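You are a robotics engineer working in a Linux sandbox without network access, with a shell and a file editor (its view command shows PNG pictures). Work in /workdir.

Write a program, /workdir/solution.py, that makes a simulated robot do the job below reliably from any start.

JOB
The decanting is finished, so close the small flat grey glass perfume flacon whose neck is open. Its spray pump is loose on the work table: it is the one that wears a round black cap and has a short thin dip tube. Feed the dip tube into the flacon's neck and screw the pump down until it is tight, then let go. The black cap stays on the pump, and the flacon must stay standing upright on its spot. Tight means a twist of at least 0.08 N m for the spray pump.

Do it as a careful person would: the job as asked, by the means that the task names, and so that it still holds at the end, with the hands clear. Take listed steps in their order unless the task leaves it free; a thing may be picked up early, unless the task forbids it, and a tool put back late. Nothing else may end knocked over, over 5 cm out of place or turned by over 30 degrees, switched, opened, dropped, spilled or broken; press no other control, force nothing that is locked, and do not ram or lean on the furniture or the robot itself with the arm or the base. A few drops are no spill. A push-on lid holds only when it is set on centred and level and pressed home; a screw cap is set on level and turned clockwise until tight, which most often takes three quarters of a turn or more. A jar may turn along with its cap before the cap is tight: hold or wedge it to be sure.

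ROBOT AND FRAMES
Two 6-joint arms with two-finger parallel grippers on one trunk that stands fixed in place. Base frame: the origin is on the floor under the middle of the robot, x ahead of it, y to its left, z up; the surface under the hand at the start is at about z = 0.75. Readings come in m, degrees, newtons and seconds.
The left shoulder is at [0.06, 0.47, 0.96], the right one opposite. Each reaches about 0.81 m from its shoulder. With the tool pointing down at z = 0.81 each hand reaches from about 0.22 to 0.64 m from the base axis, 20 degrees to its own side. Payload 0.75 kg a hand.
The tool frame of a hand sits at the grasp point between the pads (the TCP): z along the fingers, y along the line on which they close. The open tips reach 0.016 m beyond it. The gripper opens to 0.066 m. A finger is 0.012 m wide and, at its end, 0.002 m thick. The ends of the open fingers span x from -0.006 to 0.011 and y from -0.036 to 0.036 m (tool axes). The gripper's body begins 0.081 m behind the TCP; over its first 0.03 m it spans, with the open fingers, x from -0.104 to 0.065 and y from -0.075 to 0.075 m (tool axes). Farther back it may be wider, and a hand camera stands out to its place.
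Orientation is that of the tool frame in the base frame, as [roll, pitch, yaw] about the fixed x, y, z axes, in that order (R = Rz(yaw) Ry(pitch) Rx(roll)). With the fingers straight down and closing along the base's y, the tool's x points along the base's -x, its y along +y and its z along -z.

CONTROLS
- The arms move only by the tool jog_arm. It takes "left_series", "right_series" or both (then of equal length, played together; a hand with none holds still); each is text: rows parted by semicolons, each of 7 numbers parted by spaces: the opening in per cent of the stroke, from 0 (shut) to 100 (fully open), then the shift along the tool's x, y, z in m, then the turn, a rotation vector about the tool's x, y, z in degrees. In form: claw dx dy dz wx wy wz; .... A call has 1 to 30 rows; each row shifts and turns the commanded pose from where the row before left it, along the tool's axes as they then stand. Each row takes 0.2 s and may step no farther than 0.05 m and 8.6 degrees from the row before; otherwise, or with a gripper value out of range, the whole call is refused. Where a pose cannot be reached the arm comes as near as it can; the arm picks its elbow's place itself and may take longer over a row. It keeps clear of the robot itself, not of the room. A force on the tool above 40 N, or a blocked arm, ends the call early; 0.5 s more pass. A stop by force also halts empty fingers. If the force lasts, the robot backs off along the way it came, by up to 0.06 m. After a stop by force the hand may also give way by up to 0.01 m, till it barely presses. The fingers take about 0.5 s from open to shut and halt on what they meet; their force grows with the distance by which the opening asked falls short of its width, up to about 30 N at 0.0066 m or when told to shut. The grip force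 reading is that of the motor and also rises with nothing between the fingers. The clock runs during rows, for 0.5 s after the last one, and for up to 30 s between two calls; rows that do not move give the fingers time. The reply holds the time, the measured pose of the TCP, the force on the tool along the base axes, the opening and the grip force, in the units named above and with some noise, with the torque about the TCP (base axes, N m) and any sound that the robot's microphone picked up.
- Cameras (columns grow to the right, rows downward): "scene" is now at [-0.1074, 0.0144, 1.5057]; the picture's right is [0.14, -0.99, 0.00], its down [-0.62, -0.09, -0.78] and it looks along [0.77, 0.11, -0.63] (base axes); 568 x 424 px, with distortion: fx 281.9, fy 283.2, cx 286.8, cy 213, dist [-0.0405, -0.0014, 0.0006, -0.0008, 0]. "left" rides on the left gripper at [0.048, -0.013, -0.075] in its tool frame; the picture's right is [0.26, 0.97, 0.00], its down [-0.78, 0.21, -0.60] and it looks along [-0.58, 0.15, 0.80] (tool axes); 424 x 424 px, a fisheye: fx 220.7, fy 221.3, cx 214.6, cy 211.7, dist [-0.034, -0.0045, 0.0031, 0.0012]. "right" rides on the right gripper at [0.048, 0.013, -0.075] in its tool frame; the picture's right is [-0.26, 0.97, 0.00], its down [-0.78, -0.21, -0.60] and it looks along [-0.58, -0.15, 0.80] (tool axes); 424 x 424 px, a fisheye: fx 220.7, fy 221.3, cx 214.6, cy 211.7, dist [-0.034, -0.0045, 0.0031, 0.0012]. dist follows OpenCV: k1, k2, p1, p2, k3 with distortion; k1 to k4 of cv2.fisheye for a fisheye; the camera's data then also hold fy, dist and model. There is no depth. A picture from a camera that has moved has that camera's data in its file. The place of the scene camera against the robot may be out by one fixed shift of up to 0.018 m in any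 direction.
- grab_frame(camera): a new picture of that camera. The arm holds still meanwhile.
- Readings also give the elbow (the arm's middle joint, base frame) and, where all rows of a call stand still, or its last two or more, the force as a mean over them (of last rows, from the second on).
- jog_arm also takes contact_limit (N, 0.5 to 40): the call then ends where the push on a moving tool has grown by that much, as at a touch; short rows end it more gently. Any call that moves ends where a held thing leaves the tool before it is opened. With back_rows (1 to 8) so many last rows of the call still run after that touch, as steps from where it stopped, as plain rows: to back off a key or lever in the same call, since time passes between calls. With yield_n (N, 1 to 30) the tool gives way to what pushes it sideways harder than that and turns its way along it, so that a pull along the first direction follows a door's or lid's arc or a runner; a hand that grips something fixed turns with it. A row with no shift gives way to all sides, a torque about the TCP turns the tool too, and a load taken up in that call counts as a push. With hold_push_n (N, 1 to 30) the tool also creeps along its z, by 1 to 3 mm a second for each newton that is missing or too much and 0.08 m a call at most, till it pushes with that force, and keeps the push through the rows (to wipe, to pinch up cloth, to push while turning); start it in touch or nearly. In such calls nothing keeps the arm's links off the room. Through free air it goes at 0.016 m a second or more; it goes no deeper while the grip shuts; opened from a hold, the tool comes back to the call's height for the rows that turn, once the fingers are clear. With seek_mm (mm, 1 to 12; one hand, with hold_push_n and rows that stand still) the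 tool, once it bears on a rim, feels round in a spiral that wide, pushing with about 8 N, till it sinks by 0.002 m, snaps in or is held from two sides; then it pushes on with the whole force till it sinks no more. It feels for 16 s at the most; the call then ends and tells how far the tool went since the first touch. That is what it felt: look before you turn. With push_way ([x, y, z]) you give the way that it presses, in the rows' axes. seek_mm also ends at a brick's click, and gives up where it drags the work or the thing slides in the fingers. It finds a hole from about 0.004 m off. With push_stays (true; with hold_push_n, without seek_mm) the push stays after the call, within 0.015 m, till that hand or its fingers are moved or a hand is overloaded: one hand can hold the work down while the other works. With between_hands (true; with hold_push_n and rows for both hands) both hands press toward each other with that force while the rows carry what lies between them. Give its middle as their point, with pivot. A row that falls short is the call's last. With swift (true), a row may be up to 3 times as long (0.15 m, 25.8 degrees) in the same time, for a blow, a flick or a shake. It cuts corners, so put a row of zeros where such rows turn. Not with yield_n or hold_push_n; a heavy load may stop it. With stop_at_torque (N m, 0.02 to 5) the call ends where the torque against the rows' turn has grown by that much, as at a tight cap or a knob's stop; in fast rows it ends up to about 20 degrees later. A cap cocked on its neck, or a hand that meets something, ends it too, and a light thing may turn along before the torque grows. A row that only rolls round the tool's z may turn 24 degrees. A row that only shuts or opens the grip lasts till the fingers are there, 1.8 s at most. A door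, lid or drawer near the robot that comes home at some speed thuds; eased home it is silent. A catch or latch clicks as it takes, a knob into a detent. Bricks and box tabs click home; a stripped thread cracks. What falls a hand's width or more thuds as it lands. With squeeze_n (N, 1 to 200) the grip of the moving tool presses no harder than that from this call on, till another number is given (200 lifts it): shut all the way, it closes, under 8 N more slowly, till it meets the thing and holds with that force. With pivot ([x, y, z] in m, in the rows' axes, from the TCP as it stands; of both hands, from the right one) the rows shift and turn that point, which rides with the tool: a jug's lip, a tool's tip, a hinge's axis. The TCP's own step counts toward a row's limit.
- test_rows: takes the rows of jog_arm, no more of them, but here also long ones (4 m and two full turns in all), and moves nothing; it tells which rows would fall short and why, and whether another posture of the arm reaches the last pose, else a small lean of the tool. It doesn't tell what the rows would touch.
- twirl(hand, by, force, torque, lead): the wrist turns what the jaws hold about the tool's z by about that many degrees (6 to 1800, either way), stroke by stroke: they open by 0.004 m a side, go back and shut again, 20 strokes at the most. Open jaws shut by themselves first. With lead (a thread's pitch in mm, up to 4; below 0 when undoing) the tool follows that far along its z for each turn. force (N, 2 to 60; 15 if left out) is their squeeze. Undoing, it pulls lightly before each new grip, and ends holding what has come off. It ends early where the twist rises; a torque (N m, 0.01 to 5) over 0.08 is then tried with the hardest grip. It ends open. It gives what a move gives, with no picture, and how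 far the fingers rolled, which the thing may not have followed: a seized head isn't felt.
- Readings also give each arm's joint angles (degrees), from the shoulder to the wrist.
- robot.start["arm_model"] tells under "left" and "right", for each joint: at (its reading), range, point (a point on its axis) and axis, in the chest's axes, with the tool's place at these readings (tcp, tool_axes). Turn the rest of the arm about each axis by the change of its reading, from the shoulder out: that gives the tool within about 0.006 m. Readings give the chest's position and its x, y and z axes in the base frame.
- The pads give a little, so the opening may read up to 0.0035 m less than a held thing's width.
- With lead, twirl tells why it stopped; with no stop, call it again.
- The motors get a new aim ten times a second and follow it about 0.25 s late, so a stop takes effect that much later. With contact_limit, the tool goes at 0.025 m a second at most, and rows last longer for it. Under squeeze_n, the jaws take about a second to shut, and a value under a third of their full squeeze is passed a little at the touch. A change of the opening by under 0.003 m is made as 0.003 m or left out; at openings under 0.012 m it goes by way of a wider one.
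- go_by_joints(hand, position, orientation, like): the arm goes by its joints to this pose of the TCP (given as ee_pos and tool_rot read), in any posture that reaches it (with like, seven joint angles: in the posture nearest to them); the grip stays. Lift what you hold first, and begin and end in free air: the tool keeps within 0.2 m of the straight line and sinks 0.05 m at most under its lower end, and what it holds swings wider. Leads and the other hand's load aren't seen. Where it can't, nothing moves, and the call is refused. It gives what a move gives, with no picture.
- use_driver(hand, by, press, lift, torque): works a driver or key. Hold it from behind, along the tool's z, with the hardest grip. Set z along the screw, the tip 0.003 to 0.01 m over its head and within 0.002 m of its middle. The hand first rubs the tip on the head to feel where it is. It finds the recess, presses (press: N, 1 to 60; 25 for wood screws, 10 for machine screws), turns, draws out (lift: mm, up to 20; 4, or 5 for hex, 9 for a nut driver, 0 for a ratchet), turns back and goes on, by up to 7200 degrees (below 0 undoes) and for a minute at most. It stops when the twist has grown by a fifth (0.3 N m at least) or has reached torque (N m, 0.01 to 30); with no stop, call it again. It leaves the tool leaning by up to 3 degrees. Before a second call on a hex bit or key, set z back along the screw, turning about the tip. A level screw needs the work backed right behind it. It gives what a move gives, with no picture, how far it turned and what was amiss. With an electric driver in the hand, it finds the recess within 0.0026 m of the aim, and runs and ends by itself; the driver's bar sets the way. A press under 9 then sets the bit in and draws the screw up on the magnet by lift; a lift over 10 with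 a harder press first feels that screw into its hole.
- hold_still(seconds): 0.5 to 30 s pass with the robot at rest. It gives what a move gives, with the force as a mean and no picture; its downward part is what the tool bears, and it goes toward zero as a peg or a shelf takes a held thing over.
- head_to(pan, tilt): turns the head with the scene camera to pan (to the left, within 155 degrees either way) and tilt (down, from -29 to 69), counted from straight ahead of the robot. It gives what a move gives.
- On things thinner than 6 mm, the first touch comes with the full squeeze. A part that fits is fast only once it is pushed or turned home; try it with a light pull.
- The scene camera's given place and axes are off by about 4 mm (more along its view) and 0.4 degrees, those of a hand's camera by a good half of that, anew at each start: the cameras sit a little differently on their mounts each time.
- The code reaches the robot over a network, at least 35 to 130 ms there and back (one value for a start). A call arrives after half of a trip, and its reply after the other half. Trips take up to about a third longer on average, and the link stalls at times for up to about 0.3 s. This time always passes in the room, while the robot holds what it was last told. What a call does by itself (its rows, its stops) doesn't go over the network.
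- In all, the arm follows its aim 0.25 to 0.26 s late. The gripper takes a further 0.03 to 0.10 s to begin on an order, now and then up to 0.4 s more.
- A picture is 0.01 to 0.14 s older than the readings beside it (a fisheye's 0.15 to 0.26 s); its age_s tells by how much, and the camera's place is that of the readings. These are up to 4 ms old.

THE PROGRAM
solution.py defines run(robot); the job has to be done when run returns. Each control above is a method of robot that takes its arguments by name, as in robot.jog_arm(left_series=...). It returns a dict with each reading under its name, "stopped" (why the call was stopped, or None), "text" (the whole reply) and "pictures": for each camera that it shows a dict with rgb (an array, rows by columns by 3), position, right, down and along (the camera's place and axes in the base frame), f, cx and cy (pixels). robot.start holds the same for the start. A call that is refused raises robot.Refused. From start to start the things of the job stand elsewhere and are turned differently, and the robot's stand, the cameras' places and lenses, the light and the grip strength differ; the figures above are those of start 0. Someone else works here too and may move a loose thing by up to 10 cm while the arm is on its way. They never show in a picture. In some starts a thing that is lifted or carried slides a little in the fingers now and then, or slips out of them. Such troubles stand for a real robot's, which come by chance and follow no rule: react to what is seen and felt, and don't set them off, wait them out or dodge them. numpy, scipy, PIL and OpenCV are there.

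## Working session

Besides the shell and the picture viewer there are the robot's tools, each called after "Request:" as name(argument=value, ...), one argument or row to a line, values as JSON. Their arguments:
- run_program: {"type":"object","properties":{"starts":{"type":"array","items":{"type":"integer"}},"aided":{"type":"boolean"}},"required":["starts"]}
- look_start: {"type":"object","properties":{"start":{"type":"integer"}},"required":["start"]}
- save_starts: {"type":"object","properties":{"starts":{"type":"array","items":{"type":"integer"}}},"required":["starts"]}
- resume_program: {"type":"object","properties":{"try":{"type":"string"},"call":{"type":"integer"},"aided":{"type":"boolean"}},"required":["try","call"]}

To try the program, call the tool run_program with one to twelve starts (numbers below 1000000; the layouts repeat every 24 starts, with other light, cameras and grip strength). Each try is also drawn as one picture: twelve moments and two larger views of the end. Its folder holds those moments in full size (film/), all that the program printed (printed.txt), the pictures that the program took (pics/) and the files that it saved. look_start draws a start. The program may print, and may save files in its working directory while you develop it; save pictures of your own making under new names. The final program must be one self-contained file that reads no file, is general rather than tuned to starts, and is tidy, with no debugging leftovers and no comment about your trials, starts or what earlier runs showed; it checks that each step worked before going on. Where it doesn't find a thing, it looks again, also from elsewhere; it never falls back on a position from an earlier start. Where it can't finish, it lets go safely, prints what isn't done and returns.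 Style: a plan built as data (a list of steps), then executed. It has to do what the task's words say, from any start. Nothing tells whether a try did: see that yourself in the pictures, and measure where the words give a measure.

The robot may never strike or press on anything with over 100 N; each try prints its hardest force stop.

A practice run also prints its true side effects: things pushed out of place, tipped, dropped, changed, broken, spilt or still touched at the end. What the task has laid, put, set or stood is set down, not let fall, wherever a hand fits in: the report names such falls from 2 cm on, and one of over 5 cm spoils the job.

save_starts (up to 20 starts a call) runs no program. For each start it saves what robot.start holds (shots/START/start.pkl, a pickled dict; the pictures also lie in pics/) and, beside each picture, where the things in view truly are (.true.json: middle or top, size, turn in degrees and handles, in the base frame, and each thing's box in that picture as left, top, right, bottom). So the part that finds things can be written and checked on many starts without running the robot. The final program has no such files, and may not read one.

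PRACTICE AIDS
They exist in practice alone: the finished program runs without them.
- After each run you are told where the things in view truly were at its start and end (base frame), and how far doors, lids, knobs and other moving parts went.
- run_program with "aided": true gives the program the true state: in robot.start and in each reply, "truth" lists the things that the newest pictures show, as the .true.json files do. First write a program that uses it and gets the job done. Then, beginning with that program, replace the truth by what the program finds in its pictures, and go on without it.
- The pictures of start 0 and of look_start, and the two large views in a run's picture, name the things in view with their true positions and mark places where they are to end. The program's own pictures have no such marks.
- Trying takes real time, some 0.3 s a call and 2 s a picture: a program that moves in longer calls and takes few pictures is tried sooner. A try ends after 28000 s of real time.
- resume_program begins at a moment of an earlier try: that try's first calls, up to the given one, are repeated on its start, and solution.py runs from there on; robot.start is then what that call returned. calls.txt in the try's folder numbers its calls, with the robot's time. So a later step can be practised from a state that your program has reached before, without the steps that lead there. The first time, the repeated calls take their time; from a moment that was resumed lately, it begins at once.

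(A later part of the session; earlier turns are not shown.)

```bash
cd /workdir; sed -n 292,338p src/e_job.py; cat src/d_planning.py
```

```text
        best = cheapest(costs + self.grip_cost(arm, spots, tubes, *grip), "lay the pump down")
        spot, axes = spots[best], grip_pose(spots[best], tubes[best], *grip)[1]
        self.park(self.other(arm))
        self.travel(arm, spot - axes @ arm.load.place + HOVER * UP, axes)
        self.see_load(arm.view())
        arm.move(spot - axes @ arm.load.place + 0.012 * UP, axes)
        if not arm.lower(0.035, 0.0025):
            raise Setback("the table does not take the pump")
        arm.relax()
        self.pump, self.state = arm.in_base(arm.load), LOST
        arm.open(2 * CAP_RADIUS + 0.006)
        arm.open(PICK_OPENING)
        arm.move(arm.place + HOVER * UP)
        self.sight_pump(arm.view())
        self.judge_lie()

    def judge_lie(self):
        self.state = HANDY if min(plan.cost for plan in self.plan_feed_grip()) < 8 else AWKWARD

    def take_to_move(self):
        self.pick_up(self.plan_carry, CARRIED)

    def take_to_feed(self):
        self.feeds_in_grip = 0
        self.pick_up(self.plan_feed_grip, HELD)

    # ---- feeding the tube into the neck

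    def plan_feed(self):
        """The azimuth to which the feeder's fingers point, and a pose from which the other hand looks across them."""
        arm, watcher, mouth = self.arm, self.other(self.arm), self.mouth
        places, axes, sights = viewpoints(watcher, mouth)
        views = (self.table.cost(watcher, places, axes, FULL_OPENING)
                 + sum(self.backdrop_cost(mouth + up * UP, sights + up * UP) for up in (0.01, 0.02, 0.03, 0.04))
                 + (length(sights) / 0.12) ** 2 + ((elevation(sights) - 38) / 9) ** 2)
        few = np.argsort(views)[:200]
        cover = balls(watcher, watcher.linkage.joints(places[few], axes[few]), FULL_OPENING)
        lines = mouth - sights[few, None] * np.linspace(0.3, 1, 8)[:, None], np.full(8, 0.012)
        costs = self.feed_costs(arm, AROUND)[:, None] + views[few]
        for row, toward in zip(costs, AROUND):
            row += ((1 - np.abs(np.sin(np.radians(azimuth(sights[few]) - toward)))) / 0.15) ** 2
            own = [balls(arm, arm.linkage.joints(*feed_pose(mouth - back * heading(toward), toward, height)), 0)
                   for back, height in ((0, SEATED), (0, 0.05), (0, 0.08), (STAND_OFF, 0.07))]
            gap = np.min([gap_between(cover, each) for each in own], 0)
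            row += np.where(gap > 0.015, shortfall(gap, 0.04, 0.01), np.inf)
            row += shortfall(gap_between(lines, own[1]), 0.005, 0.005)
            row += sum(shortfall(abs(wrap(toward - tried)), 30, 10) for tried in self.feeds)


# ---------------------------------------------------------------- planning

DECK_EDGE, DECK_TOP = 0.22, 0.795       # the robot's own platform
CAP_TOP = TABLE + FLACON_HEIGHT + SEATED + CAP_HALF + 0.002
CLUTTER_TOP = 0.93                      # whatever is not bare wood may stand this high
MAT_BORDER, OVERHANG = 0.03, 0.02       # ahead it begins with a flat mat; at the sides rims may jut out
GLARE = 40                              # looking this way, the lamp's reflection hides the white tube
PAD = np.array([0.001, 0.0, 0.009])     # where the cap's middle lies between the fingers
FINGERTIP = np.array([0.0025, 0.0, 0.016])
PICK_OPENING = 0.036
HOVER = 0.075                           # this far over a grip the hand clears the flacon
FEED_SLANT = 35                         # the lean of the grip that can stand the pump upright

# Balls that cover a finger (outward from the pad, along z, radius) and the rest of a hand (x, y, z, radius).
FINGER_BALLS = np.array([[0.002, 0.010, 0.006], [0.005, -0.002, 0.008], [0.007, -0.017, 0.011],
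                         [0.011, -0.036, 0.016], [0.015, -0.060, 0.022]])
HAND_BALLS = np.array([[0, y, -0.097, 0.024] for y in (-0.055, -0.02, 0.02, 0.055)] + [
    [0.048, 0, -0.090, 0.022], [-0.05, 0, -0.115, 0.025], [-0.083, 0, -0.105, 0.028],
    [0, 0, -0.14, 0.04], [0, 0, -0.2, 0.045]])
TIP_CORNERS = np.array(list(product((-0.006, 0.011), (-0.02, 0.02), (0.016,))))
FINGERTIPS = 4                          # so many of the balls come first and may reach the table


def balls(arm, joints, opening, load=None):
    """Centres and radii of balls that cover an arm, the wider the less sure their place is."""
    place, axes, elbow, wrist = arm.linkage.posture(joints)
    half = max(opening / 2, CAP_RADIUS)
    hand = np.vstack([[[0.002, side * (half + y), z, r] for y, z, r in FINGER_BALLS for side in (1, -1)],
                      HAND_BALLS])
    if load:
        hand = np.vstack([hand, [*load.place, CAP_HALF], [*(load.place + TUBE_END * load.axes[:, 2]), 0.002]])
    centres = place[..., None, :] + hand[:, :3] @ np.swapaxes(axes, -1, -2)
    forearm = wrist[..., None, :] + np.linspace(0.25, 1, 4)[:, None] * (elbow - wrist)[..., None, :]
    radii = hand[:, 3] + np.minimum(0.05 * length(hand[:, :3]), 0.008)
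    return np.concatenate([centres, forearm], -2), np.r_[radii, [0.05] * 4]


def gap_between(first, second):
    """The least gap between two sets of balls."""
    distances = length(first[0][..., :, None, :] - second[0][..., None, :, :])
    return (distances - first[1][:, None] - second[1]).min((-1, -2))


def shortfall(value, wanted, scale):
    return (np.maximum(wanted - value, 0) / scale) ** 2


def upward(axes):
    """The way by which a tool rises by one metre and keeps what it leaves midway between its fingers."""
    way = UP - axes[..., 2:, 1] * axes[..., 1]
    return way / np.maximum(way[..., 2:], 0.5)


class Table:
    """What stands in the arms' way: the clutter round the bare wood, the robot's deck and the flacon."""

    def __init__(self, view):
        self.flacon = None
        self.chart(view)

    def chart(self, view):
        grid = table_map((0.4, 0.0), (0.45, 0.6), TABLE)
        wood = cv2.morphologyEx(np.uint8(view.wood(view.project(grid)) > 0.2), cv2.MORPH_OPEN, disc(0.008))
        bare = cv2.morphologyEx(wood, cv2.MORPH_CLOSE, np.ones_like(disc(0.045))) | (grid[..., 0] < DECK_EDGE + 0.04)
        inside, outside = (cv2.distanceTransform(np.uint8(m), cv2.DIST_L2, 5) for m in (bare, 1 - bare))
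        self.corner, self.free = grid[0, 0, :2], (inside - outside) * MAP_STEP

    def room(self, points):
        """The level distance to the nearest clutter."""
        cells = np.clip((points[..., :2] - self.corner) / MAP_STEP, 0, np.array(self.free.shape) - 1).astype(int)
        return self.free[cells[..., 0], cells[..., 1]]

    def from_flacon(self, points):
        half = np.array([FLACON_HALF_WIDTH, FLACON_HALF_DEPTH])
        local = (points - self.flacon.place) @ about("z", azimuth(self.flacon.axes[:, 0]))
        aside = np.maximum(np.abs(local[..., :2]) - half, 0)
        return np.hypot(length(aside), np.maximum(points[..., 2] - TABLE - FLACON_HEIGHT + 0.006, 0))

    def gap_to_cap(self, cover):
        """The least gap between a set of balls and a pump that may stand on the flacon's neck."""
        spot = self.flacon.place[:2] if self.flacon else (-1, 0)
        return gap_between(cover, (np.array([[*spot, CAP_TOP - CAP_HALF]]), np.array([0.018])))

    def gap(self, cover, flacon=True):
        """The least gap between a set of balls and anything that stands here."""
        centres, radii = cover
        x, z = centres[..., 0], centres[..., 2]
        room = self.room(centres) + np.interp(np.abs(centres[..., 1]), (0.2, 0.25), (MAT_BORDER, -OVERHANG))
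        gaps = [np.where(np.arange(len(radii)) < FINGERTIPS, 1.0, z - TABLE),
                np.hypot(np.maximum(x - DECK_EDGE, 0), np.maximum(z - DECK_TOP, 0)),
                np.hypot(np.maximum(room, 0), np.maximum(z - CLUTTER_TOP, 0))]
        if flacon and self.flacon:
            gaps.append(self.from_flacon(centres))
        return (np.min(gaps, 0) - radii).min(-1)

    def cost(self, arm, places, axes, opening, rise=0.0, flacon=True):
        """How awkward tool poses are, together with the poses `rise` above them; infinite where they cannot be."""
        total = 0
        for height in {0.0, rise / 2, rise}:
            joints = arm.linkage.joints(places + height * upward(axes), axes)
            slack, gap = arm.linkage.slack(joints), self.gap(balls(arm, joints, opening), flacon)
            here = (shortfall(slack, 12, 8) + shortfall(joints[..., 4], 28, 12)
                    + shortfall(gap, 0.02, 0.008) + shortfall(gap, 0.007, 0.002))
            total = np.maximum(total, np.where((slack > 0) & (gap > -0.003), here, np.inf))
        return total


def lowest_tip(axes):
    """How far the lowest fingertip lies over the tool's origin."""
    return (TIP_CORNERS @ axes[..., 2, :, None])[..., 0].min(-1)


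def grip_pose(cap, tube, slant, spin, roll=0.0):
    """Tool poses that take a lying pump by its cap, slanted toward the tube and rolled about it."""
    axes = about("z", tube) @ about("x", roll) @ leaning(0.0, slant, spin)
    places = cap - axes @ PAD
    lowest = lowest_tip(axes) - axes[..., 2, :] @ PAD + CAP_RADIUS
    return places + axes[..., 2] * (np.maximum(0.0015 - lowest, 0) / axes[..., 2, 2])[..., None], axes


def feed_pose(mouth, toward, height):
    """Tool poses that hold the pump upright with the cap's middle this far over the mouth."""
    axes = leaning(toward, 90.0 - FEED_SLANT)
    return mouth + height * UP - axes @ PAD, axes


def screw_place(cap, axes):
    """Where the tool grips the upright cap, high enough to keep the fingertips off the flacon."""
    return cap + 0.007 * UP - axes @ PAD


class Hole:
    """The odds of where a hole truly lies, as offsets from the place at which it was seen."""

    def __init__(self, clearance):
        self.clearance = clearance
        self.spots = offsets(0.003 + clearance, 0.4 * clearance) @ np.eye(3)[:2]
        self.odds = 1 / (1 + (length(self.spots) / 0.0018) ** 2) ** 2

    def fits(self, offset):
        return np.exp(-(length((self.spots - offset)[..., :2]) / self.clearance) ** 2)

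    def likeliest(self):
        return self.spots[np.argmax(self.fits(self.spots[:, None]) @ self.odds)]

    def missed(self, offset):
        self.odds *= 1 - 0.9 * self.fits(offset)


class Stroke:
    """A clockwise turn of a tool about the upright cap, corrected by how the hand's camera sees the cap along it."""

    def __init__(self, arm, first, span):
        self.arm, self.first, self.span = arm, first, span
        self.caps, self.leans = {}, {}  # what was seen at each share of the stroke
        self.drift = np.zeros(3)        # how far the flacon has been dragged from its spot
        self.pull = np.zeros(3)

    def axes(self, share):
        return self.arm.tilt @ about("z", -self.span * np.asarray(share)) @ self.first

    def learn(self, share, eye, cap):
        """Take in one of three sightings of the cap; only its lean across the line of sight is trusted."""
        across = unit(np.cross(UP, cap.place - eye))
        self.drift = self.drift + (cap.place - self.caps.get(share, cap.place)) * LEVEL / 3
        self.caps[share], self.leans[share] = cap.place, (across[:2], across @ cap.axes[:, 2])
        sides, leans = map(np.array, zip(*self.leans.values()))
        lean = np.linalg.solve(sides.T @ sides + 0.05 * np.eye(2), sides.T @ leans)
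        self.arm.tilt = turn(np.degrees(np.cross(UP, np.r_[lean, 1.0])))

    def shift(self, way):
        self.caps = {share: place + way for share, place in self.caps.items()}
        self.drift = self.drift + way * LEVEL

    def renew(self, cap):
        """Begin at the cap's new place, and from now on pull against the way that it was dragged."""
        dragged = cap - self.caps[0.0]
        self.shift(dragged)
        self.pull = np.clip(self.pull - 0.9 * dragged, -0.007, 0.007) * LEVEL

    def pose(self, share):
        curve = np.polyfit(list(self.caps), list(self.caps.values()), 2)
        axes = self.axes(share)
        return screw_place(np.power.outer(share, [2, 1, 0]) @ curve, axes), axes

    def path(self, share, angle):
        """The joints along so many degrees of the stroke, from the share of it at which the tool stands."""
        shares = share + np.linspace(0, angle / self.span, 1 + max(round(abs(angle) / 14), 1))
        places, axes = self.pose(shares)
        joints = self.arm.linkage.joints(places + np.outer(shares, self.pull * (angle > 0)), axes)
        return joints[1:] - joints[0] + self.arm.joints


def viewpoints(arm, target):
    """Tool poses that have the target in the part of the hand's picture beyond the fingers, and the lines of sight."""
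    toward, lean, spin, distance = choices(range(0, 360, 15), range(0, 81, 10), (0, 180), (0.13, 0.16, 0.2, 0.25))
    axes = leaning(toward, lean, spin)
    sight = unit([0.033, 0, 0.016] - arm.camera) * distance[:, None]
    return target - apply(axes, arm.camera + sight), axes, apply(axes, sight)


def elevation(sight):
    return np.degrees(np.arcsin(-unit(sight)[..., 2]))


def dazzle(sight):
    """How much a line of sight runs into the glare on the table."""
    return shortfall(np.hypot(wrap(azimuth(sight) - GLARE), 0.7 * (elevation(sight) - 25)), 45, 10)


def cheapest(costs, what):
    if not np.isfinite(np.min(costs)):
        raise Setback(f"there is no room or reach to {what}")
    return np.unravel_index(np.argmin(costs), np.shape(costs))


def route(table, arm, other, goal):
    """Joint corners of the shortest way to a goal that stays high and clear of the table's things and the other arm."""
    def exits(joints):
        place, axes, _, _ = arm.linkage.posture(joints)
        options = [joints - [0, lift, 0, 0, 0, 0] for lift in (0, 5, 12, 22, 35)]
        options += list(arm.linkage.joints(place + np.outer([0.06, 0.12], 0.5 * UP - axes[:, 2]), axes))
        return [q for q in options if q is options[0] or (arm.linkage.slack(q) > -9 and np.abs(q - joints).max() < 50)]

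    start, others = arm.joints, balls(other, other.joints, other.opening, other.load)
    ways = []
    for out, back in product(exits(start), exits(goal)):
        corners = np.array([start, out, back, goal])
        path = np.vstack([np.linspace(a, b, n) for a, b, n in zip(corners, corners[1:], (5, 30, 5))])
        cover = balls(arm, path, arm.opening, arm.load)
        lowest = (cover[0][..., 2] - cover[1]).min(-1) - CAP_TOP
        gaps = np.array([table.gap(cover), gap_between(cover, others), lowest, table.gap_to_cap(cover)])
        wanted = np.minimum(np.minimum(gaps[:, :1], gaps[:, -1:]) - 0.002, 0.025)
        lack = np.maximum(wanted - gaps, 0).max()
        unease = shortfall(gaps[3, 5:-5], 0.07, 0.004).mean() + shortfall(lowest[5:-5], 0.02, 0.006).mean()
        ways.append((1e4 * lack + unease + np.abs(np.diff(corners, axis=0)).max(1).sum(), lack, corners[1:]))
    _, lack, corners = min(ways, key=lambda way: way[0])
    if lack > 0.015:
        raise Setback(f"the {arm.side} arm has no clear way")
    return corners
```

```bash
cd /workdir; cat src/a_geometry.py; cat src/b_vision.py
```

```text
"""Close the small perfume flacon: feed its spray pump into the neck and screw it tight."""
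from collections import namedtuple
from functools import partial
from itertools import product

import cv2
import numpy as np
from scipy.linalg import block_diag
from scipy.spatial.transform import Rotation

UP = np.array([0.0, 0.0, 1.0])
LEVEL = np.array([1.0, 1.0, 0.0])
TABLE = 0.75

# The pump, measured along its axis from the middle of its black cap.
CAP_RADIUS, CAP_HALF, HOUSING_END, TUBE_END = 0.011, 0.014, 0.022, 0.047
# The flacon, measured from the middle of its mouth.
FLACON_HEIGHT, FLACON_HALF_WIDTH, FLACON_HALF_DEPTH = 0.052, 0.027, 0.0115
SEATED = 0.008          # height of the cap's middle over the mouth when the pump sits on the thread


class Setback(Exception):
    """A step did not work out."""


# ---------------------------------------------------------------- geometry

def unit(v):
    v = np.asarray(v, float)
    return v / np.linalg.norm(v, axis=-1, keepdims=True)


def length(v):
    return np.linalg.norm(v, axis=-1)


def turn(vector):
    """Rotation matrix of a rotation vector in degrees."""
    return Rotation.from_rotvec(vector, degrees=True).as_matrix()


def turn_vector(matrix):
    return Rotation.from_matrix(matrix).as_rotvec(degrees=True)


def about(axis, degrees):
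    """Rotation matrices about one of the base axes."""
    angle = np.radians(np.asarray(degrees, float))
    k = "xyz".index(axis)
    i, j = (k + 1) % 3, (k + 2) % 3
    matrix = np.zeros(angle.shape + (3, 3))
    matrix[..., k, k] = 1
    matrix[..., i, i] = matrix[..., j, j] = np.cos(angle)
    matrix[..., j, i], matrix[..., i, j] = np.sin(angle), -np.sin(angle)
    return matrix


def apply(matrix, vector):
    return (matrix @ np.asarray(vector, float)[..., None])[..., 0]


def heading(degrees):
    return about("z", degrees)[..., 0]


def azimuth(v):
    return np.degrees(np.arctan2(v[..., 1], v[..., 0]))


def wrap(degrees, period=360):
    return (degrees + period / 2) % period - period / 2


def frame(z, y):
    z = unit(z)
    y = unit(y - z * (y @ z))
    return np.column_stack([np.cross(y, z), y, z])


def righting(direction):
    """The least rotation that points a downward direction straight down."""
    return turn(np.degrees(np.cross(direction, -UP)))


def leaning(toward, lean, spin=0.0):
    """Tool axes with the fingers `lean` degrees off the vertical, pointing to the azimuth `toward`.

    With no spin the hand camera is on the lower side."""
    return about("z", toward) @ about("y", 180.0 - np.asarray(lean)) @ about("z", spin)


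def ring(radius, z, count=24):
    return heading(np.arange(count) * 360 / count) * radius + z * UP


def slab(a, b, chamfer, z):
    return np.array([[i * x, j * y, z] for i in (1, -1) for j in (1, -1)
                     for x, y in ((a, b - chamfer), (a - chamfer, b))])


def choices(*ranges):
    """Every combination of the given values, as one array for each range."""
    return np.array(list(product(*ranges)), float).T


# ---------------------------------------------------------------- vision

CAP_SHAPE = np.vstack([ring(CAP_RADIUS, -CAP_HALF), ring(CAP_RADIUS, CAP_HALF - 0.0005)])
PUMP_SHAPE = np.vstack([CAP_SHAPE, ring(0.001, TUBE_END, 6)])
BODY_SHAPE = np.vstack([slab(FLACON_HALF_WIDTH, FLACON_HALF_DEPTH, 0.003, 0.001 - FLACON_HEIGHT),
                        slab(FLACON_HALF_WIDTH, FLACON_HALF_DEPTH, 0.003, -0.0115),
                        slab(0.0235, 0.009, 0.0025, -0.0075)])
NECK_SHAPE = np.vstack([ring(0.0048, 0), ring(0.0048, -0.007)])
# The corners of a wide open finger's outline, in the tool's frame.
FINGER_OUTLINE = np.array([[0.013, 0.0472, -0.008], [0.0093, 0.033, 0.016], [-0.001, 0.033, 0.016], [-0.008, 0.033, -0.02]])

# How glass looks across its outline: stations in mm, from the inside outward, and what each step from one to the
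# next counts if it begins greyer than the last station, grows brighter, changes its tint or changes its brightness.
Profile = namedtuple("Profile", "shape count stations weights")
BODY = Profile(BODY_SHAPE, 64, [-3.5, -1.8, -0.6, 0.6, 1.8, 3.2, 5.5],
               [[0.13, 0.17, 0.10, -0.07, -0.19, -0.21],
                [-0.06, 0.09, 0.04, 0.04, -0.01, 0.03],
                [0.02, 0.15, 0.34, 0.17, -0.06, -0.29],
                [0.03, 0.05, 0.17, 0.11, -0.13, -0.17]])
NECK = Profile(NECK_SHAPE, 32, [-2.0, -0.8, 0.8, 2.0, 3.5],
               [[0.11, 0.03, -0.04, -0.02],
                [-0.05, 0.26, 0.18, -0.13],
                [-0.06, 0.14, 0.14, -0.03],
                [-0.11, 0.14, 0.18, -0.11]])
LAYERS = {"red": (1, 0, 0), "blue": (0, 0, 1), "light": (0.33, 0.34, 0.33),
          "pale": (-1, 0, 1), "grey": (-2, 2.6, -0.6)}
MAP_STEP = 0.002
PUMP_SURE, FLACON_SURE = 0.7, 0.35      # the least scores that count anywhere on the table
PUMP_SEEN, FLACON_SEEN = 0.55, 0.6      # and those that confirm a thing where it is expected
TUBE_SEEN, CLOSED_SEEN, FINGERS_SEEN = 0.8, 0.75, 0.22
CAP_SEEN, BODY_SEEN = 0.3, 0.15         # the least shares of the two in the closed flacon's score

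Sight = namedtuple("Sight", "place axes score")
NOTHING = Sight(np.array([0.4, 0.0, TABLE]), np.eye(3), 0.0)


def ranked(sights):
    return sorted([*sights, NOTHING], key=lambda sight: -sight.score)


class View:
    """One picture, the camera that took it and, for a hand's camera, that hand's pose and opening."""

    def __init__(self, picture, hand=None, correction=0.0):
        self.picture, self.hand = picture, hand
        self.eye = np.array(picture["position"], float) + correction
        u, _, v = np.linalg.svd(np.column_stack([picture[k] for k in ("right", "down", "along")]))
        self.axes = u @ v
        self.layers = {}
        tints, light = self.layer("grey", 1.5), self.layer("light", 1.5)
        wooden = (tints < -0.2) & (tints > -0.9) & (light > 4)
        self.wood_tint, self.wood_light = (np.median(tints[wooden]), np.median(light[wooden])) if wooden.any() else (-0.4, 4.8)

    def pixel_at(self, point):
        """The size of a pixel, in metres, at a point."""
        return length(point - self.eye) / self.picture["f"]

    def at_height(self, sight, z):
        """A sighting slid along its line of sight to a known height."""
        ray = sight.place - self.eye
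        return sight._replace(place=self.eye + ray * (z - self.eye[2]) / ray[2])

    def project(self, points):
        x, y, z = np.moveaxis((points - self.eye) @ self.axes, -1, 0)
        p, k = self.picture, self.picture["dist"]
        if p["model"] == "fisheye":
            r = np.hypot(x, y) + 1e-12
            t = np.arctan2(r, z)
            gain = t * np.polyval([k[3], k[2], k[1], k[0], 1], t * t) / r
            u, v = x * gain, y * gain
        else:
            x, y = x / z, y / z
            r2 = x * x + y * y
            gain = np.polyval([k[4], k[1], k[0], 1], r2)
            u = x * gain + 2 * k[2] * x * y + k[3] * (r2 + 2 * x * x)
            v = y * gain + 2 * k[3] * x * y + k[2] * (r2 + 2 * y * y)
        return np.stack([u * p["f"] + p["cx"], v * p["fy"] + p["cy"]], -1)

    def shows(self, points):
        """Whether the lines of sight to these points lie in the picture and pass the hand's own fingers."""
        pixels, size = self.project(points), np.array(self.picture["rgb"].shape[1::-1])
        shown = ((pixels > 3) & (pixels < size - 4)).all(-1)
        if self.hand:
            place, axes, opening = self.hand
            shown &= length(pixels - [self.picture["cx"], self.picture["cy"]]) < 1.02 * self.picture["f"]
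            eye, rays = (self.eye - place) @ axes, (points - self.eye) @ axes
            for face in (0.012, 0.007, 0.002, -0.003, -0.008):
                hit = eye + rays * (face - eye[0]) / np.minimum(rays[..., :1], -1e-6)
                shown &= (hit[..., 2] > 0.019) | ((np.abs(hit[..., 1]) < opening / 2 - 0.001) & (hit[..., 2] > -0.055))
        return shown

    def layer(self, name, blur):
        """One mix of the logarithms of the colours."""
        if (name, blur) not in self.layers:
            logs = np.log(cv2.GaussianBlur(np.float32(self.picture["rgb"]), (0, 0), blur) + 10)
            self.layers[name, blur] = logs @ np.float32(LAYERS[name])
        return self.layers[name, blur]

    def at(self, name, blur, pixels):
        return cv2.remap(self.layer(name, blur), np.float32(pixels), None,
                         cv2.INTER_LINEAR, borderMode=cv2.BORDER_REPLICATE)

    def greyness(self, blur, pixels):
        """About 0 on the table's wood, 1 on what is black, grey or white, and -1 on what is red."""
        return np.clip(1.25 * (1 - self.at("grey", blur, pixels) / self.wood_tint), -1, 1)

    def wood(self, pixels):
        return np.clip(4 * (0.85 - np.abs(self.greyness(1.0, pixels))), 0, 1)

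    def glass(self, pixels, wood=0.0, full=1.0):
        """From 0 on wood of the given greyness to 1 on what is greyer by `full` without being dark."""
        bright = np.clip(4 * (self.at("light", 1.0, pixels) - self.wood_light + 0.75), 0, 1)
        return np.clip((self.greyness(1.0, pixels) - wood) / full, 0, 1) * bright

    def across(self, points, normals, places, axes):
        """Pixels of a model's points for many poses, their normals in the picture, and weights for their mean."""
        pixels = self.project(places[:, None] + points @ axes.transpose(0, 2, 1))
        steps = self.project(places[0] + (points + 1e-4 * normals) @ axes[0].T) - pixels[0]
        shown = self.shows(places[0] + (points + 0.001 * normals) @ axes[0].T)
        return pixels, unit(steps), shown / max(shown.sum(), 0.7 * len(shown))


def outline(shape, eye, count):
    """Points and outward normals on the silhouette of a convex shape."""
    centre = shape.mean(0)
    seen = (shape - eye) @ frame(centre - eye, np.array([0.31, 0.52, 0.79]))
    flat = seen[:, :2] / seen[:, 2:]
    first = cv2.convexHull(np.float32(flat), returnPoints=False).ravel()
    second = np.roll(first, -1)
    run = np.r_[0, np.cumsum(length(flat[second] - flat[first]))]
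    where = np.interp((np.arange(count) + 0.5) / count * run[-1], run, np.arange(len(run)))
    a, b = shape[first[where.astype(int)]], shape[second[where.astype(int)]]
    points = a + (b - a) * (where % 1)[:, None]
    normals = unit(np.cross(b - a, points - eye))
    return points, normals * np.sign(((points - centre) * normals).sum(1, keepdims=True))


def scaled(points, factors):
    """Copies of an outline, shrunk or grown about its middle."""
    return points.mean(0) + np.multiply.outer(factors, points - points.mean(0))


def cap_score(view, places, axes, width):
    """How much darker the picture is on the cap's wall than beside it; the glossy top may have any shade."""
    def steps(points, normals):
        pixels, normals, weights = view.across(points, normals, places, axes)
        outer, inner = pixels + normals * width, pixels - normals * width
        red, blue = (view.at(name, 0.6 * width, outer) - view.at(name, 0.6 * width, inner) for name in ("red", "blue"))
        return red, np.maximum(np.abs(red), np.abs(red - blue)), weights

    eye = (view.eye - places[0]) @ axes[0]
    points, normals = outline(CAP_SHAPE, eye, 64)
    darker, other, weights = steps(points, normals)
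    on_top = (points[:, 2] < 1e-6 - CAP_HALF) & (eye[2] < -CAP_HALF)
    marks = np.where(on_top, 0.75 * np.tanh(other / 0.5), np.tanh(darker / 0.5))
    if on_top.any():
        near = points[on_top] * [-1, -1, 1]
        facing = near[:, :2] @ eye[:2] > CAP_RADIUS ** 2
        marks[:, on_top] += 0.6 * facing * np.tanh(steps(near, normals[on_top])[0] / 0.5)
    return marks @ weights


def finger_score(view, places, axes, width):
    """How much darker the picture is on the wide open fingers than beside them."""
    side = np.array([1, -1])[:, None, None]
    corners = FINGER_OUTLINE * side ** np.array([0, 1, 0])
    edge, along = np.divmod(np.r_[0.3:0.92:10j, 1.2:1.8:10j, 2.05:2.6:10j], 1)
    runs = np.diff(corners, axis=1)[:, edge.astype(int)]
    points = corners[:, edge.astype(int)] + along[:, None] * runs
    normals = unit(np.cross(points - (view.eye - places[0]) @ axes[0], side * runs))
    pixels, normals, _ = view.across(np.vstack(points), np.vstack(normals), places, axes)
    outer, inner = (view.at("red", 0.6 * width, pixels + normals * step) for step in (width, -width))
    return np.tanh((outer - inner) / 0.8).mean(1)


def tube_ridge(view, places, axes, width, stations):
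    """How much whiter the picture is on the pump's axis than beside it, at these stations."""
    eye = (view.eye - places[0]) @ axes[0]
    pixels, normals, _ = view.across(np.outer(stations, UP), unit(np.cross(UP, eye)), places, axes)
    aside = normals * (width + 0.0012 / view.pixel_at(places[0]))
    ridge = 0
    for name in ("blue", "pale"):
        on, left, right = (view.at(name, 0.6 * width, pixels + s) for s in (0, aside, -aside))
        ridge = ridge + on - np.maximum(left, right)
    return ridge


def pump_score(view, places, axes, width, shown=TUBE_END):
    """A black cap with a white tube, of which so much, counted from the cap's middle, is in the open."""
    score = cap_score(view, places, axes, width)
    stations = np.linspace(HOUSING_END - 0.002, TUBE_END - 0.002, 14)
    if shown > stations[1]:
        ridge = tube_ridge(view, places, axes, width, stations[stations < shown])
        score = score + 0.6 * np.tanh(ridge / 0.3).mean(1)
    if shown >= TUBE_END:
        ends = tube_ridge(view, places, axes, width, TUBE_END + width * view.pixel_at(places[0]) * np.array([-1, 1, 2]))
        score = score + 0.15 * np.tanh((ends[:, 0] - np.maximum(ends[:, 1:].max(1), 0)) / 0.6)
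    return score


def glass_score(view, places, axes, width):
    """How well the flacon's silhouette parts grey glass from brown wood of a like brightness."""
    eye = (view.eye - places[0]) @ axes[0]
    pixels, normals, weights = view.across(*outline(BODY_SHAPE, eye, 96), places, axes)
    blur = 0.6 * width
    outer, inner = pixels + normals * width, pixels - normals * width
    grey = view.greyness(blur, inner) - np.maximum(view.greyness(blur, outer), -0.15)
    step = np.abs(view.at("light", blur, inner) - view.at("light", blur, outer))
    return (np.tanh(grey / 0.5) * np.clip(2 - step / 0.5, 0, 1)) @ weights


def profile_score(profile, view, places, axes, width):
    """How well a close picture follows the profile of a glass part's outline."""
    eye, scale = (view.eye - places[0]) @ axes[0], max(1.0, width / 1.5)
    pixels, normals, weights = view.across(*outline(profile.shape, eye, profile.count), places, axes)
    stations = np.array(profile.stations) * 0.001 * scale / view.pixel_at(places[0] + profile.shape.mean(0))
    pixels = np.float32(pixels)[:, :, None] + np.float32(normals[:, None] * stations[:, None])
    grey, light = (view.at(name, blur * scale, pixels.reshape(len(places), -1, 2)).reshape(pixels.shape[:3])
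                   for name, blur in (("grey", 1.0), ("light", 0.7)))
    tint = grey / np.float32(view.wood_tint)
    outer = np.minimum(tint[..., -1:], 1.12)
    greyer = np.tanh((outer - tint[..., :-1]) / (0.45 * np.maximum(outer, 0.35))) * np.clip(outer / 0.2, 0, 1)
    brighter = np.tanh(np.diff(light) / 0.12)
    marks = np.concatenate([greyer, brighter, np.tanh(np.abs(np.diff(tint)) / 0.2), np.abs(brighter)], -1)
    return marks @ np.float32(profile.weights).ravel() @ weights


def body_score(view, places, axes, width):
    return profile_score(BODY, view, places, axes, width)


def open_score(view, places, axes, width):
    """The flacon with its bare neck."""
    return body_score(view, places, axes, width) + profile_score(NECK, view, places, axes, width)


def capped_score(view, places, axes, width):
    """A cap that stands on the neck of a flacon."""
    return cap_score(view, places + SEATED * axes[..., 2], axes * [1, -1, -1], width)


def closed_score(view, places, axes, width):
    return capped_score(view, places, axes, width) + body_score(view, places, axes, width)


def mark(score, view, place, axes, width=1.5):
    return float(score(view, place[None], axes[None], width)[0])


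def fit(score, view, guess, moves, doubt, widths, count):
    """Refine a pose by cross-entropy search, judging edges over so many pixels in each round.

    Each row of `moves` is a shift and a turn that span the search at first; `doubt` tells for
    each of them how many times as far the guess may plausibly be off."""
    random = np.random.default_rng(0)
    mean, cover = np.zeros(6), np.eye(6)
    for width in widths:
        tries = mean + random.standard_normal((count, 6)) @ np.linalg.cholesky(cover + 1e-9 * np.eye(6)).T
        tries[0] = mean
        shifts, turns = np.hsplit(tries @ moves, 2)
        marks = score(view, guess.place + shifts, turn(turns) @ guess.axes, width)
        marks = marks - 0.004 * ((tries / doubt) ** 2).sum(1)
        best = tries[np.argsort(-marks)[:count // 10]] - mean
        mean, cover = mean + best.mean(0), 0.3 * cover + 0.7 * best.T @ best / len(best)
    place, axes = guess.place + mean @ moves[:, :3], turn(mean @ moves[:, 3:]) @ guess.axes
    return Sight(place, axes, mark(score, view, place, axes, widths[-1]))


def refine(score, view, guess, shift, lean, spin=0.0, depth=0.0, pitch=0.0):
    """Fit a thing that is known to about `shift` metres across the line of sight and `depth` along it.

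    In degrees, it may `lean` sideways, `pitch` toward the camera and `spin` about the vertical."""
    across, upward, along = frame(guess.place - view.eye, UP).T
    moves = block_diag([shift * across, shift * upward, depth * along],
                       [lean * np.cross(across, UP), pitch * across, spin * UP])
    first = max(1.5, 0.8 * shift / view.pixel_at(guess.place))
    widths = np.round(2 * np.geomspace(first, 1.5, 4)) / 2
    return fit(score, view, guess, moves, 1, [*np.repeat(widths, 3), 1.5, 1.5], 240)


def track(score, view, before, play):
    """A thing within `play` metres of where it was before, unless it has plainly shifted."""
    same, shifted = refine(score, view, before, play, 1000 * play, 1000 * play), refine(score, view, before, 0.003, 3, 3)
    return shifted if shifted.score > same.score + 0.1 else same


def offsets(reach, step=0.0028):
    """A grid of offsets within a circle, the nearest first."""
    grid = choices(*[np.arange(-(reach // step), reach // step + 1) * step] * 2).T
    return grid[np.argsort(length(grid))][:np.sum(length(grid) <= reach)]


def scan(score, view, places, axes, tolerance=0.0025):
    """The best of these places for a thing that is turned this way, judged roughly."""
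    width = max(1.0, round(2 * tolerance / view.pixel_at(places[0])) / 2)
    marks = score(view, places, np.broadcast_to(axes, (len(places), 3, 3)), width)
    return Sight(places[np.argmax(marks)], axes, marks.max())


def seek(score, view, guess, reach, turns):
    """Fit a thing that may be `reach` off across the line of sight, and turned by any of these rotation vectors."""
    places = guess.place + offsets(reach) @ frame(guess.place - view.eye, UP).T[:2]
    starts = [scan(score, view, places, axes) for axes in turn(turns) @ guess.axes]
    return ranked(refine(score, view, start, 0.003, 2, spin=3, depth=0.004, pitch=2)
                  for start in [guess, *ranked(starts)[:min(3, len(starts))]])[0]


def seek_open(view, guess):
    """The flacon with its bare neck and its foot on wood; an arm's readings may put it some centimetres from the guess."""
    basis = frame(guess.place - view.eye, UP).T
    tiles = choices((-0.045, -0.015, 0.015, 0.045), (-0.03, 0, 0.03), (-0.025, 0, 0.025)).T @ basis
    starts = [scan(body_score, view, guess.place + tile + offsets(0.021) @ basis[:2], axes)
              for tile in tiles for axes in about("z", (-10, 0, 10)) @ guess.axes]
    sights = [refine(body_score, view, start, 0.003, 3, spin=4, depth=0.005, pitch=2) for start in standing(view, starts)[:8]]
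    return standing(view, [refine(open_score, view, sight, 0.002, 1.5, spin=2, depth=0.003, pitch=1)
                           for sight in standing(view, sights)[:3]])[0]


def standing(view, sights):
    """Sightings of the flacon, the best first, each marked down unless it is evenly bright with wood round its foot."""
    def weigh(sight):
        points, normals = outline(BODY_SHAPE, (view.eye - sight.place) @ sight.axes, 64)
        foot = (points + 0.006 * normals)[None, points[:, 2] < -0.7 * FLACON_HEIGHT]
        inside = sight.place + scaled(points, (0.2, 0.4, 0.6, 0.8)) @ sight.axes.T
        wood = share(view, view.wood, sight.place + foot @ sight.axes.T)
        mottled = np.ma.array(view.at("light", 1.0, view.project(inside)), mask=~view.shows(inside)).std() or 1.0
        return sight._replace(score=sight.score * min(1, wood / 0.65) * np.interp(mottled, (0.24, 0.36), (1, 0)))

    return ranked(map(weigh, sights))


def seek_closed(view, guess, reach, tilt=np.eye(3), lean=3):
    """The flacon with the cap on its neck, within reach of a guess and turned any way; None if it is not there."""
    def upright(sight):
        return sight._replace(axes=tilt @ about("z", azimuth(sight.axes[:, 0])))

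    flacon = seek(closed_score, view, upright(guess), reach, np.outer(range(-90, 90, 10), UP))
    flacon = refine(closed_score, view, upright(flacon), 0.0015, lean, spin=3, depth=0.005, pitch=lean)
    cap, body = (mark(score, view, flacon.place, flacon.axes) for score in (capped_score, body_score))
    return flacon if cap > CAP_SEEN and body > BODY_SEEN and cap + body > CLOSED_SEEN else None


def mounting_error(view):
    """How far a hand's camera sits from its stated place, in the tool's frame, by where it sees the open fingers."""
    place, axes, opening = view.hand
    across = offsets(0.008, 0.001) @ view.axes.T[:2]
    starts = [scan(finger_score, view, place + across + depth * view.axes[:, 2], axes, 0.001)
              for depth in np.linspace(-0.012, 0.012, 13)]
    seen = ranked(fit(finger_score, view, start, np.diag([0.001] * 3 + [0] * 3), 4, [2] * 3 + [1.5] * 3 + [1] * 3, 200)
                  for start in ranked(starts)[:4])[0]
    return (place - seen.place) @ axes * (seen.score > FINGERS_SEEN and opening > 0.065)


def table_map(centre, half, z):
    x, y = (np.arange(c - h, c + h, MAP_STEP) for c, h in zip(centre, np.broadcast_to(half, 2)))
    return np.stack([*np.meshgrid(x, y, indexing="ij"), np.full((len(x), len(y)), z)], -1)


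def disc(radius):
    return cv2.getStructuringElement(cv2.MORPH_ELLIPSE, (2 * int(radius / MAP_STEP) + 1,) * 2)


def share(view, measure, points):
    """The mean of a measure over those of the points that the picture shows."""
    shown = view.shows(points)
    return float((measure(view.project(points)) * shown).sum() / max(shown.sum(), 0.6 * shown.size))


def blobs(view, grid, values, size):
    """Places of a map where a patch stands out from the bare wood round it, the plainest first."""
    shown = view.shows(grid)
    values = np.where(shown, values, np.median(values[shown]) if shown.any() else 0)
    values = cv2.GaussianBlur(np.float32(values), (0, 0), 0.003 / MAP_STEP)
    stands = cv2.morphologyEx(values, cv2.MORPH_TOPHAT, disc(size))
    stands = cv2.GaussianBlur(stands, (0, 0), 0.3 * size / MAP_STEP)
    peaks = (stands == cv2.dilate(stands, disc(0.6 * size))) & (stands > 0.05)
    marks = [height * share(view, view.wood, spot + ring(1.5 * size, 0, 48)[None]) ** 2
             for spot, height in zip(grid[peaks], stands[peaks])]
    return grid[peaks][np.argsort(marks)[::-1][:5]]


def search(score, shape, view, spots, poses):
    """Fits of a thing that rests on bare wood at one of the spots, turned like one of the poses."""
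    found, sag = [], 0.006 if view.hand else 0.001
    for spot in spots:
        pixel = view.pixel_at(spot)
        widths = [max(1.0, round(2 * w / pixel) / 2) for w in (0.0025, 0.0016, 0.001)]
        starts = ranked(scan(score, view, spot + offsets(0.015) @ np.eye(3)[:2], axes) for axes in poses)
        sight = ranked(fit(score, view, start, np.diag([0.002, 0.002, sag, 0, 0, 5]), [4, 4, 1, 1, 1, 4],
                           np.repeat(widths, 3), 120) for start in starts[:3])[0]
        points, normals = outline(shape, (view.eye - sight.place) @ sight.axes, 48)
        around = sight.place + (points + max(0.006, 3.5 * pixel) * normals)[None] @ sight.axes.T
        found.append(sight._replace(score=sight.score * min(1, 1.3 * share(view, view.wood, around)) ** 2))
    return found


def search_pump(view, centre, half):
    """Sightings of the lying pump within a window on the table, the best first."""
    grid = table_map(centre, half, TABLE + CAP_RADIUS)
    spots = blobs(view, grid, -view.at("red", 0.6, view.project(grid)), 0.02)
    poses = [frame(heading(a), UP) for a in np.arange(0, 360, 7.5)]
    return ranked(view.at_height(sight, TABLE + CAP_RADIUS) for sight in search(pump_score, PUMP_SHAPE, view, spots, poses))


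def search_flacon(view, centre, half):
    """Sightings of the standing flacon within a window on the table, the best first."""
    grid = table_map(centre, np.add(half, 0.03), TABLE + FLACON_HEIGHT / 2)
    spots = blobs(view, grid, view.glass(view.project(grid)), 0.035) + UP * FLACON_HEIGHT / 2
    poses = about("z", range(0, 180, 12))
    found = []
    for sight in search(glass_score, BODY_SHAPE, view, spots, poses):
        points, _ = outline(BODY_SHAPE, (view.eye - sight.place) @ sight.axes, 48)
        rings = sight.place + scaled(points, (1.3, 0.3, 0.6, 0.8)) @ sight.axes.T
        wood = max(0, np.percentile(view.greyness(1.0, view.project(rings[:1])), 35))
        glassy = share(view, partial(view.glass, wood=wood, full=0.35), rings[1:])
        whole = min(1, 1.3 * view.shows(rings).mean())
        found.append(sight._replace(score=sight.score * min(1, 1.1 * glassy) ** 3 * whole ** 2))
    return ranked(view.at_height(sight, TABLE + FLACON_HEIGHT) for sight in found)


def search_any_flacon(view, centre, half):
    """The same where the cap may stand on its neck and hide much of it."""
    sights = search_flacon(view, centre, half)
    closed = view.hand and sights[0].score > 0.1 and seek_closed(view, sights[0], 0.01)
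    return [closed] if closed else sights
```

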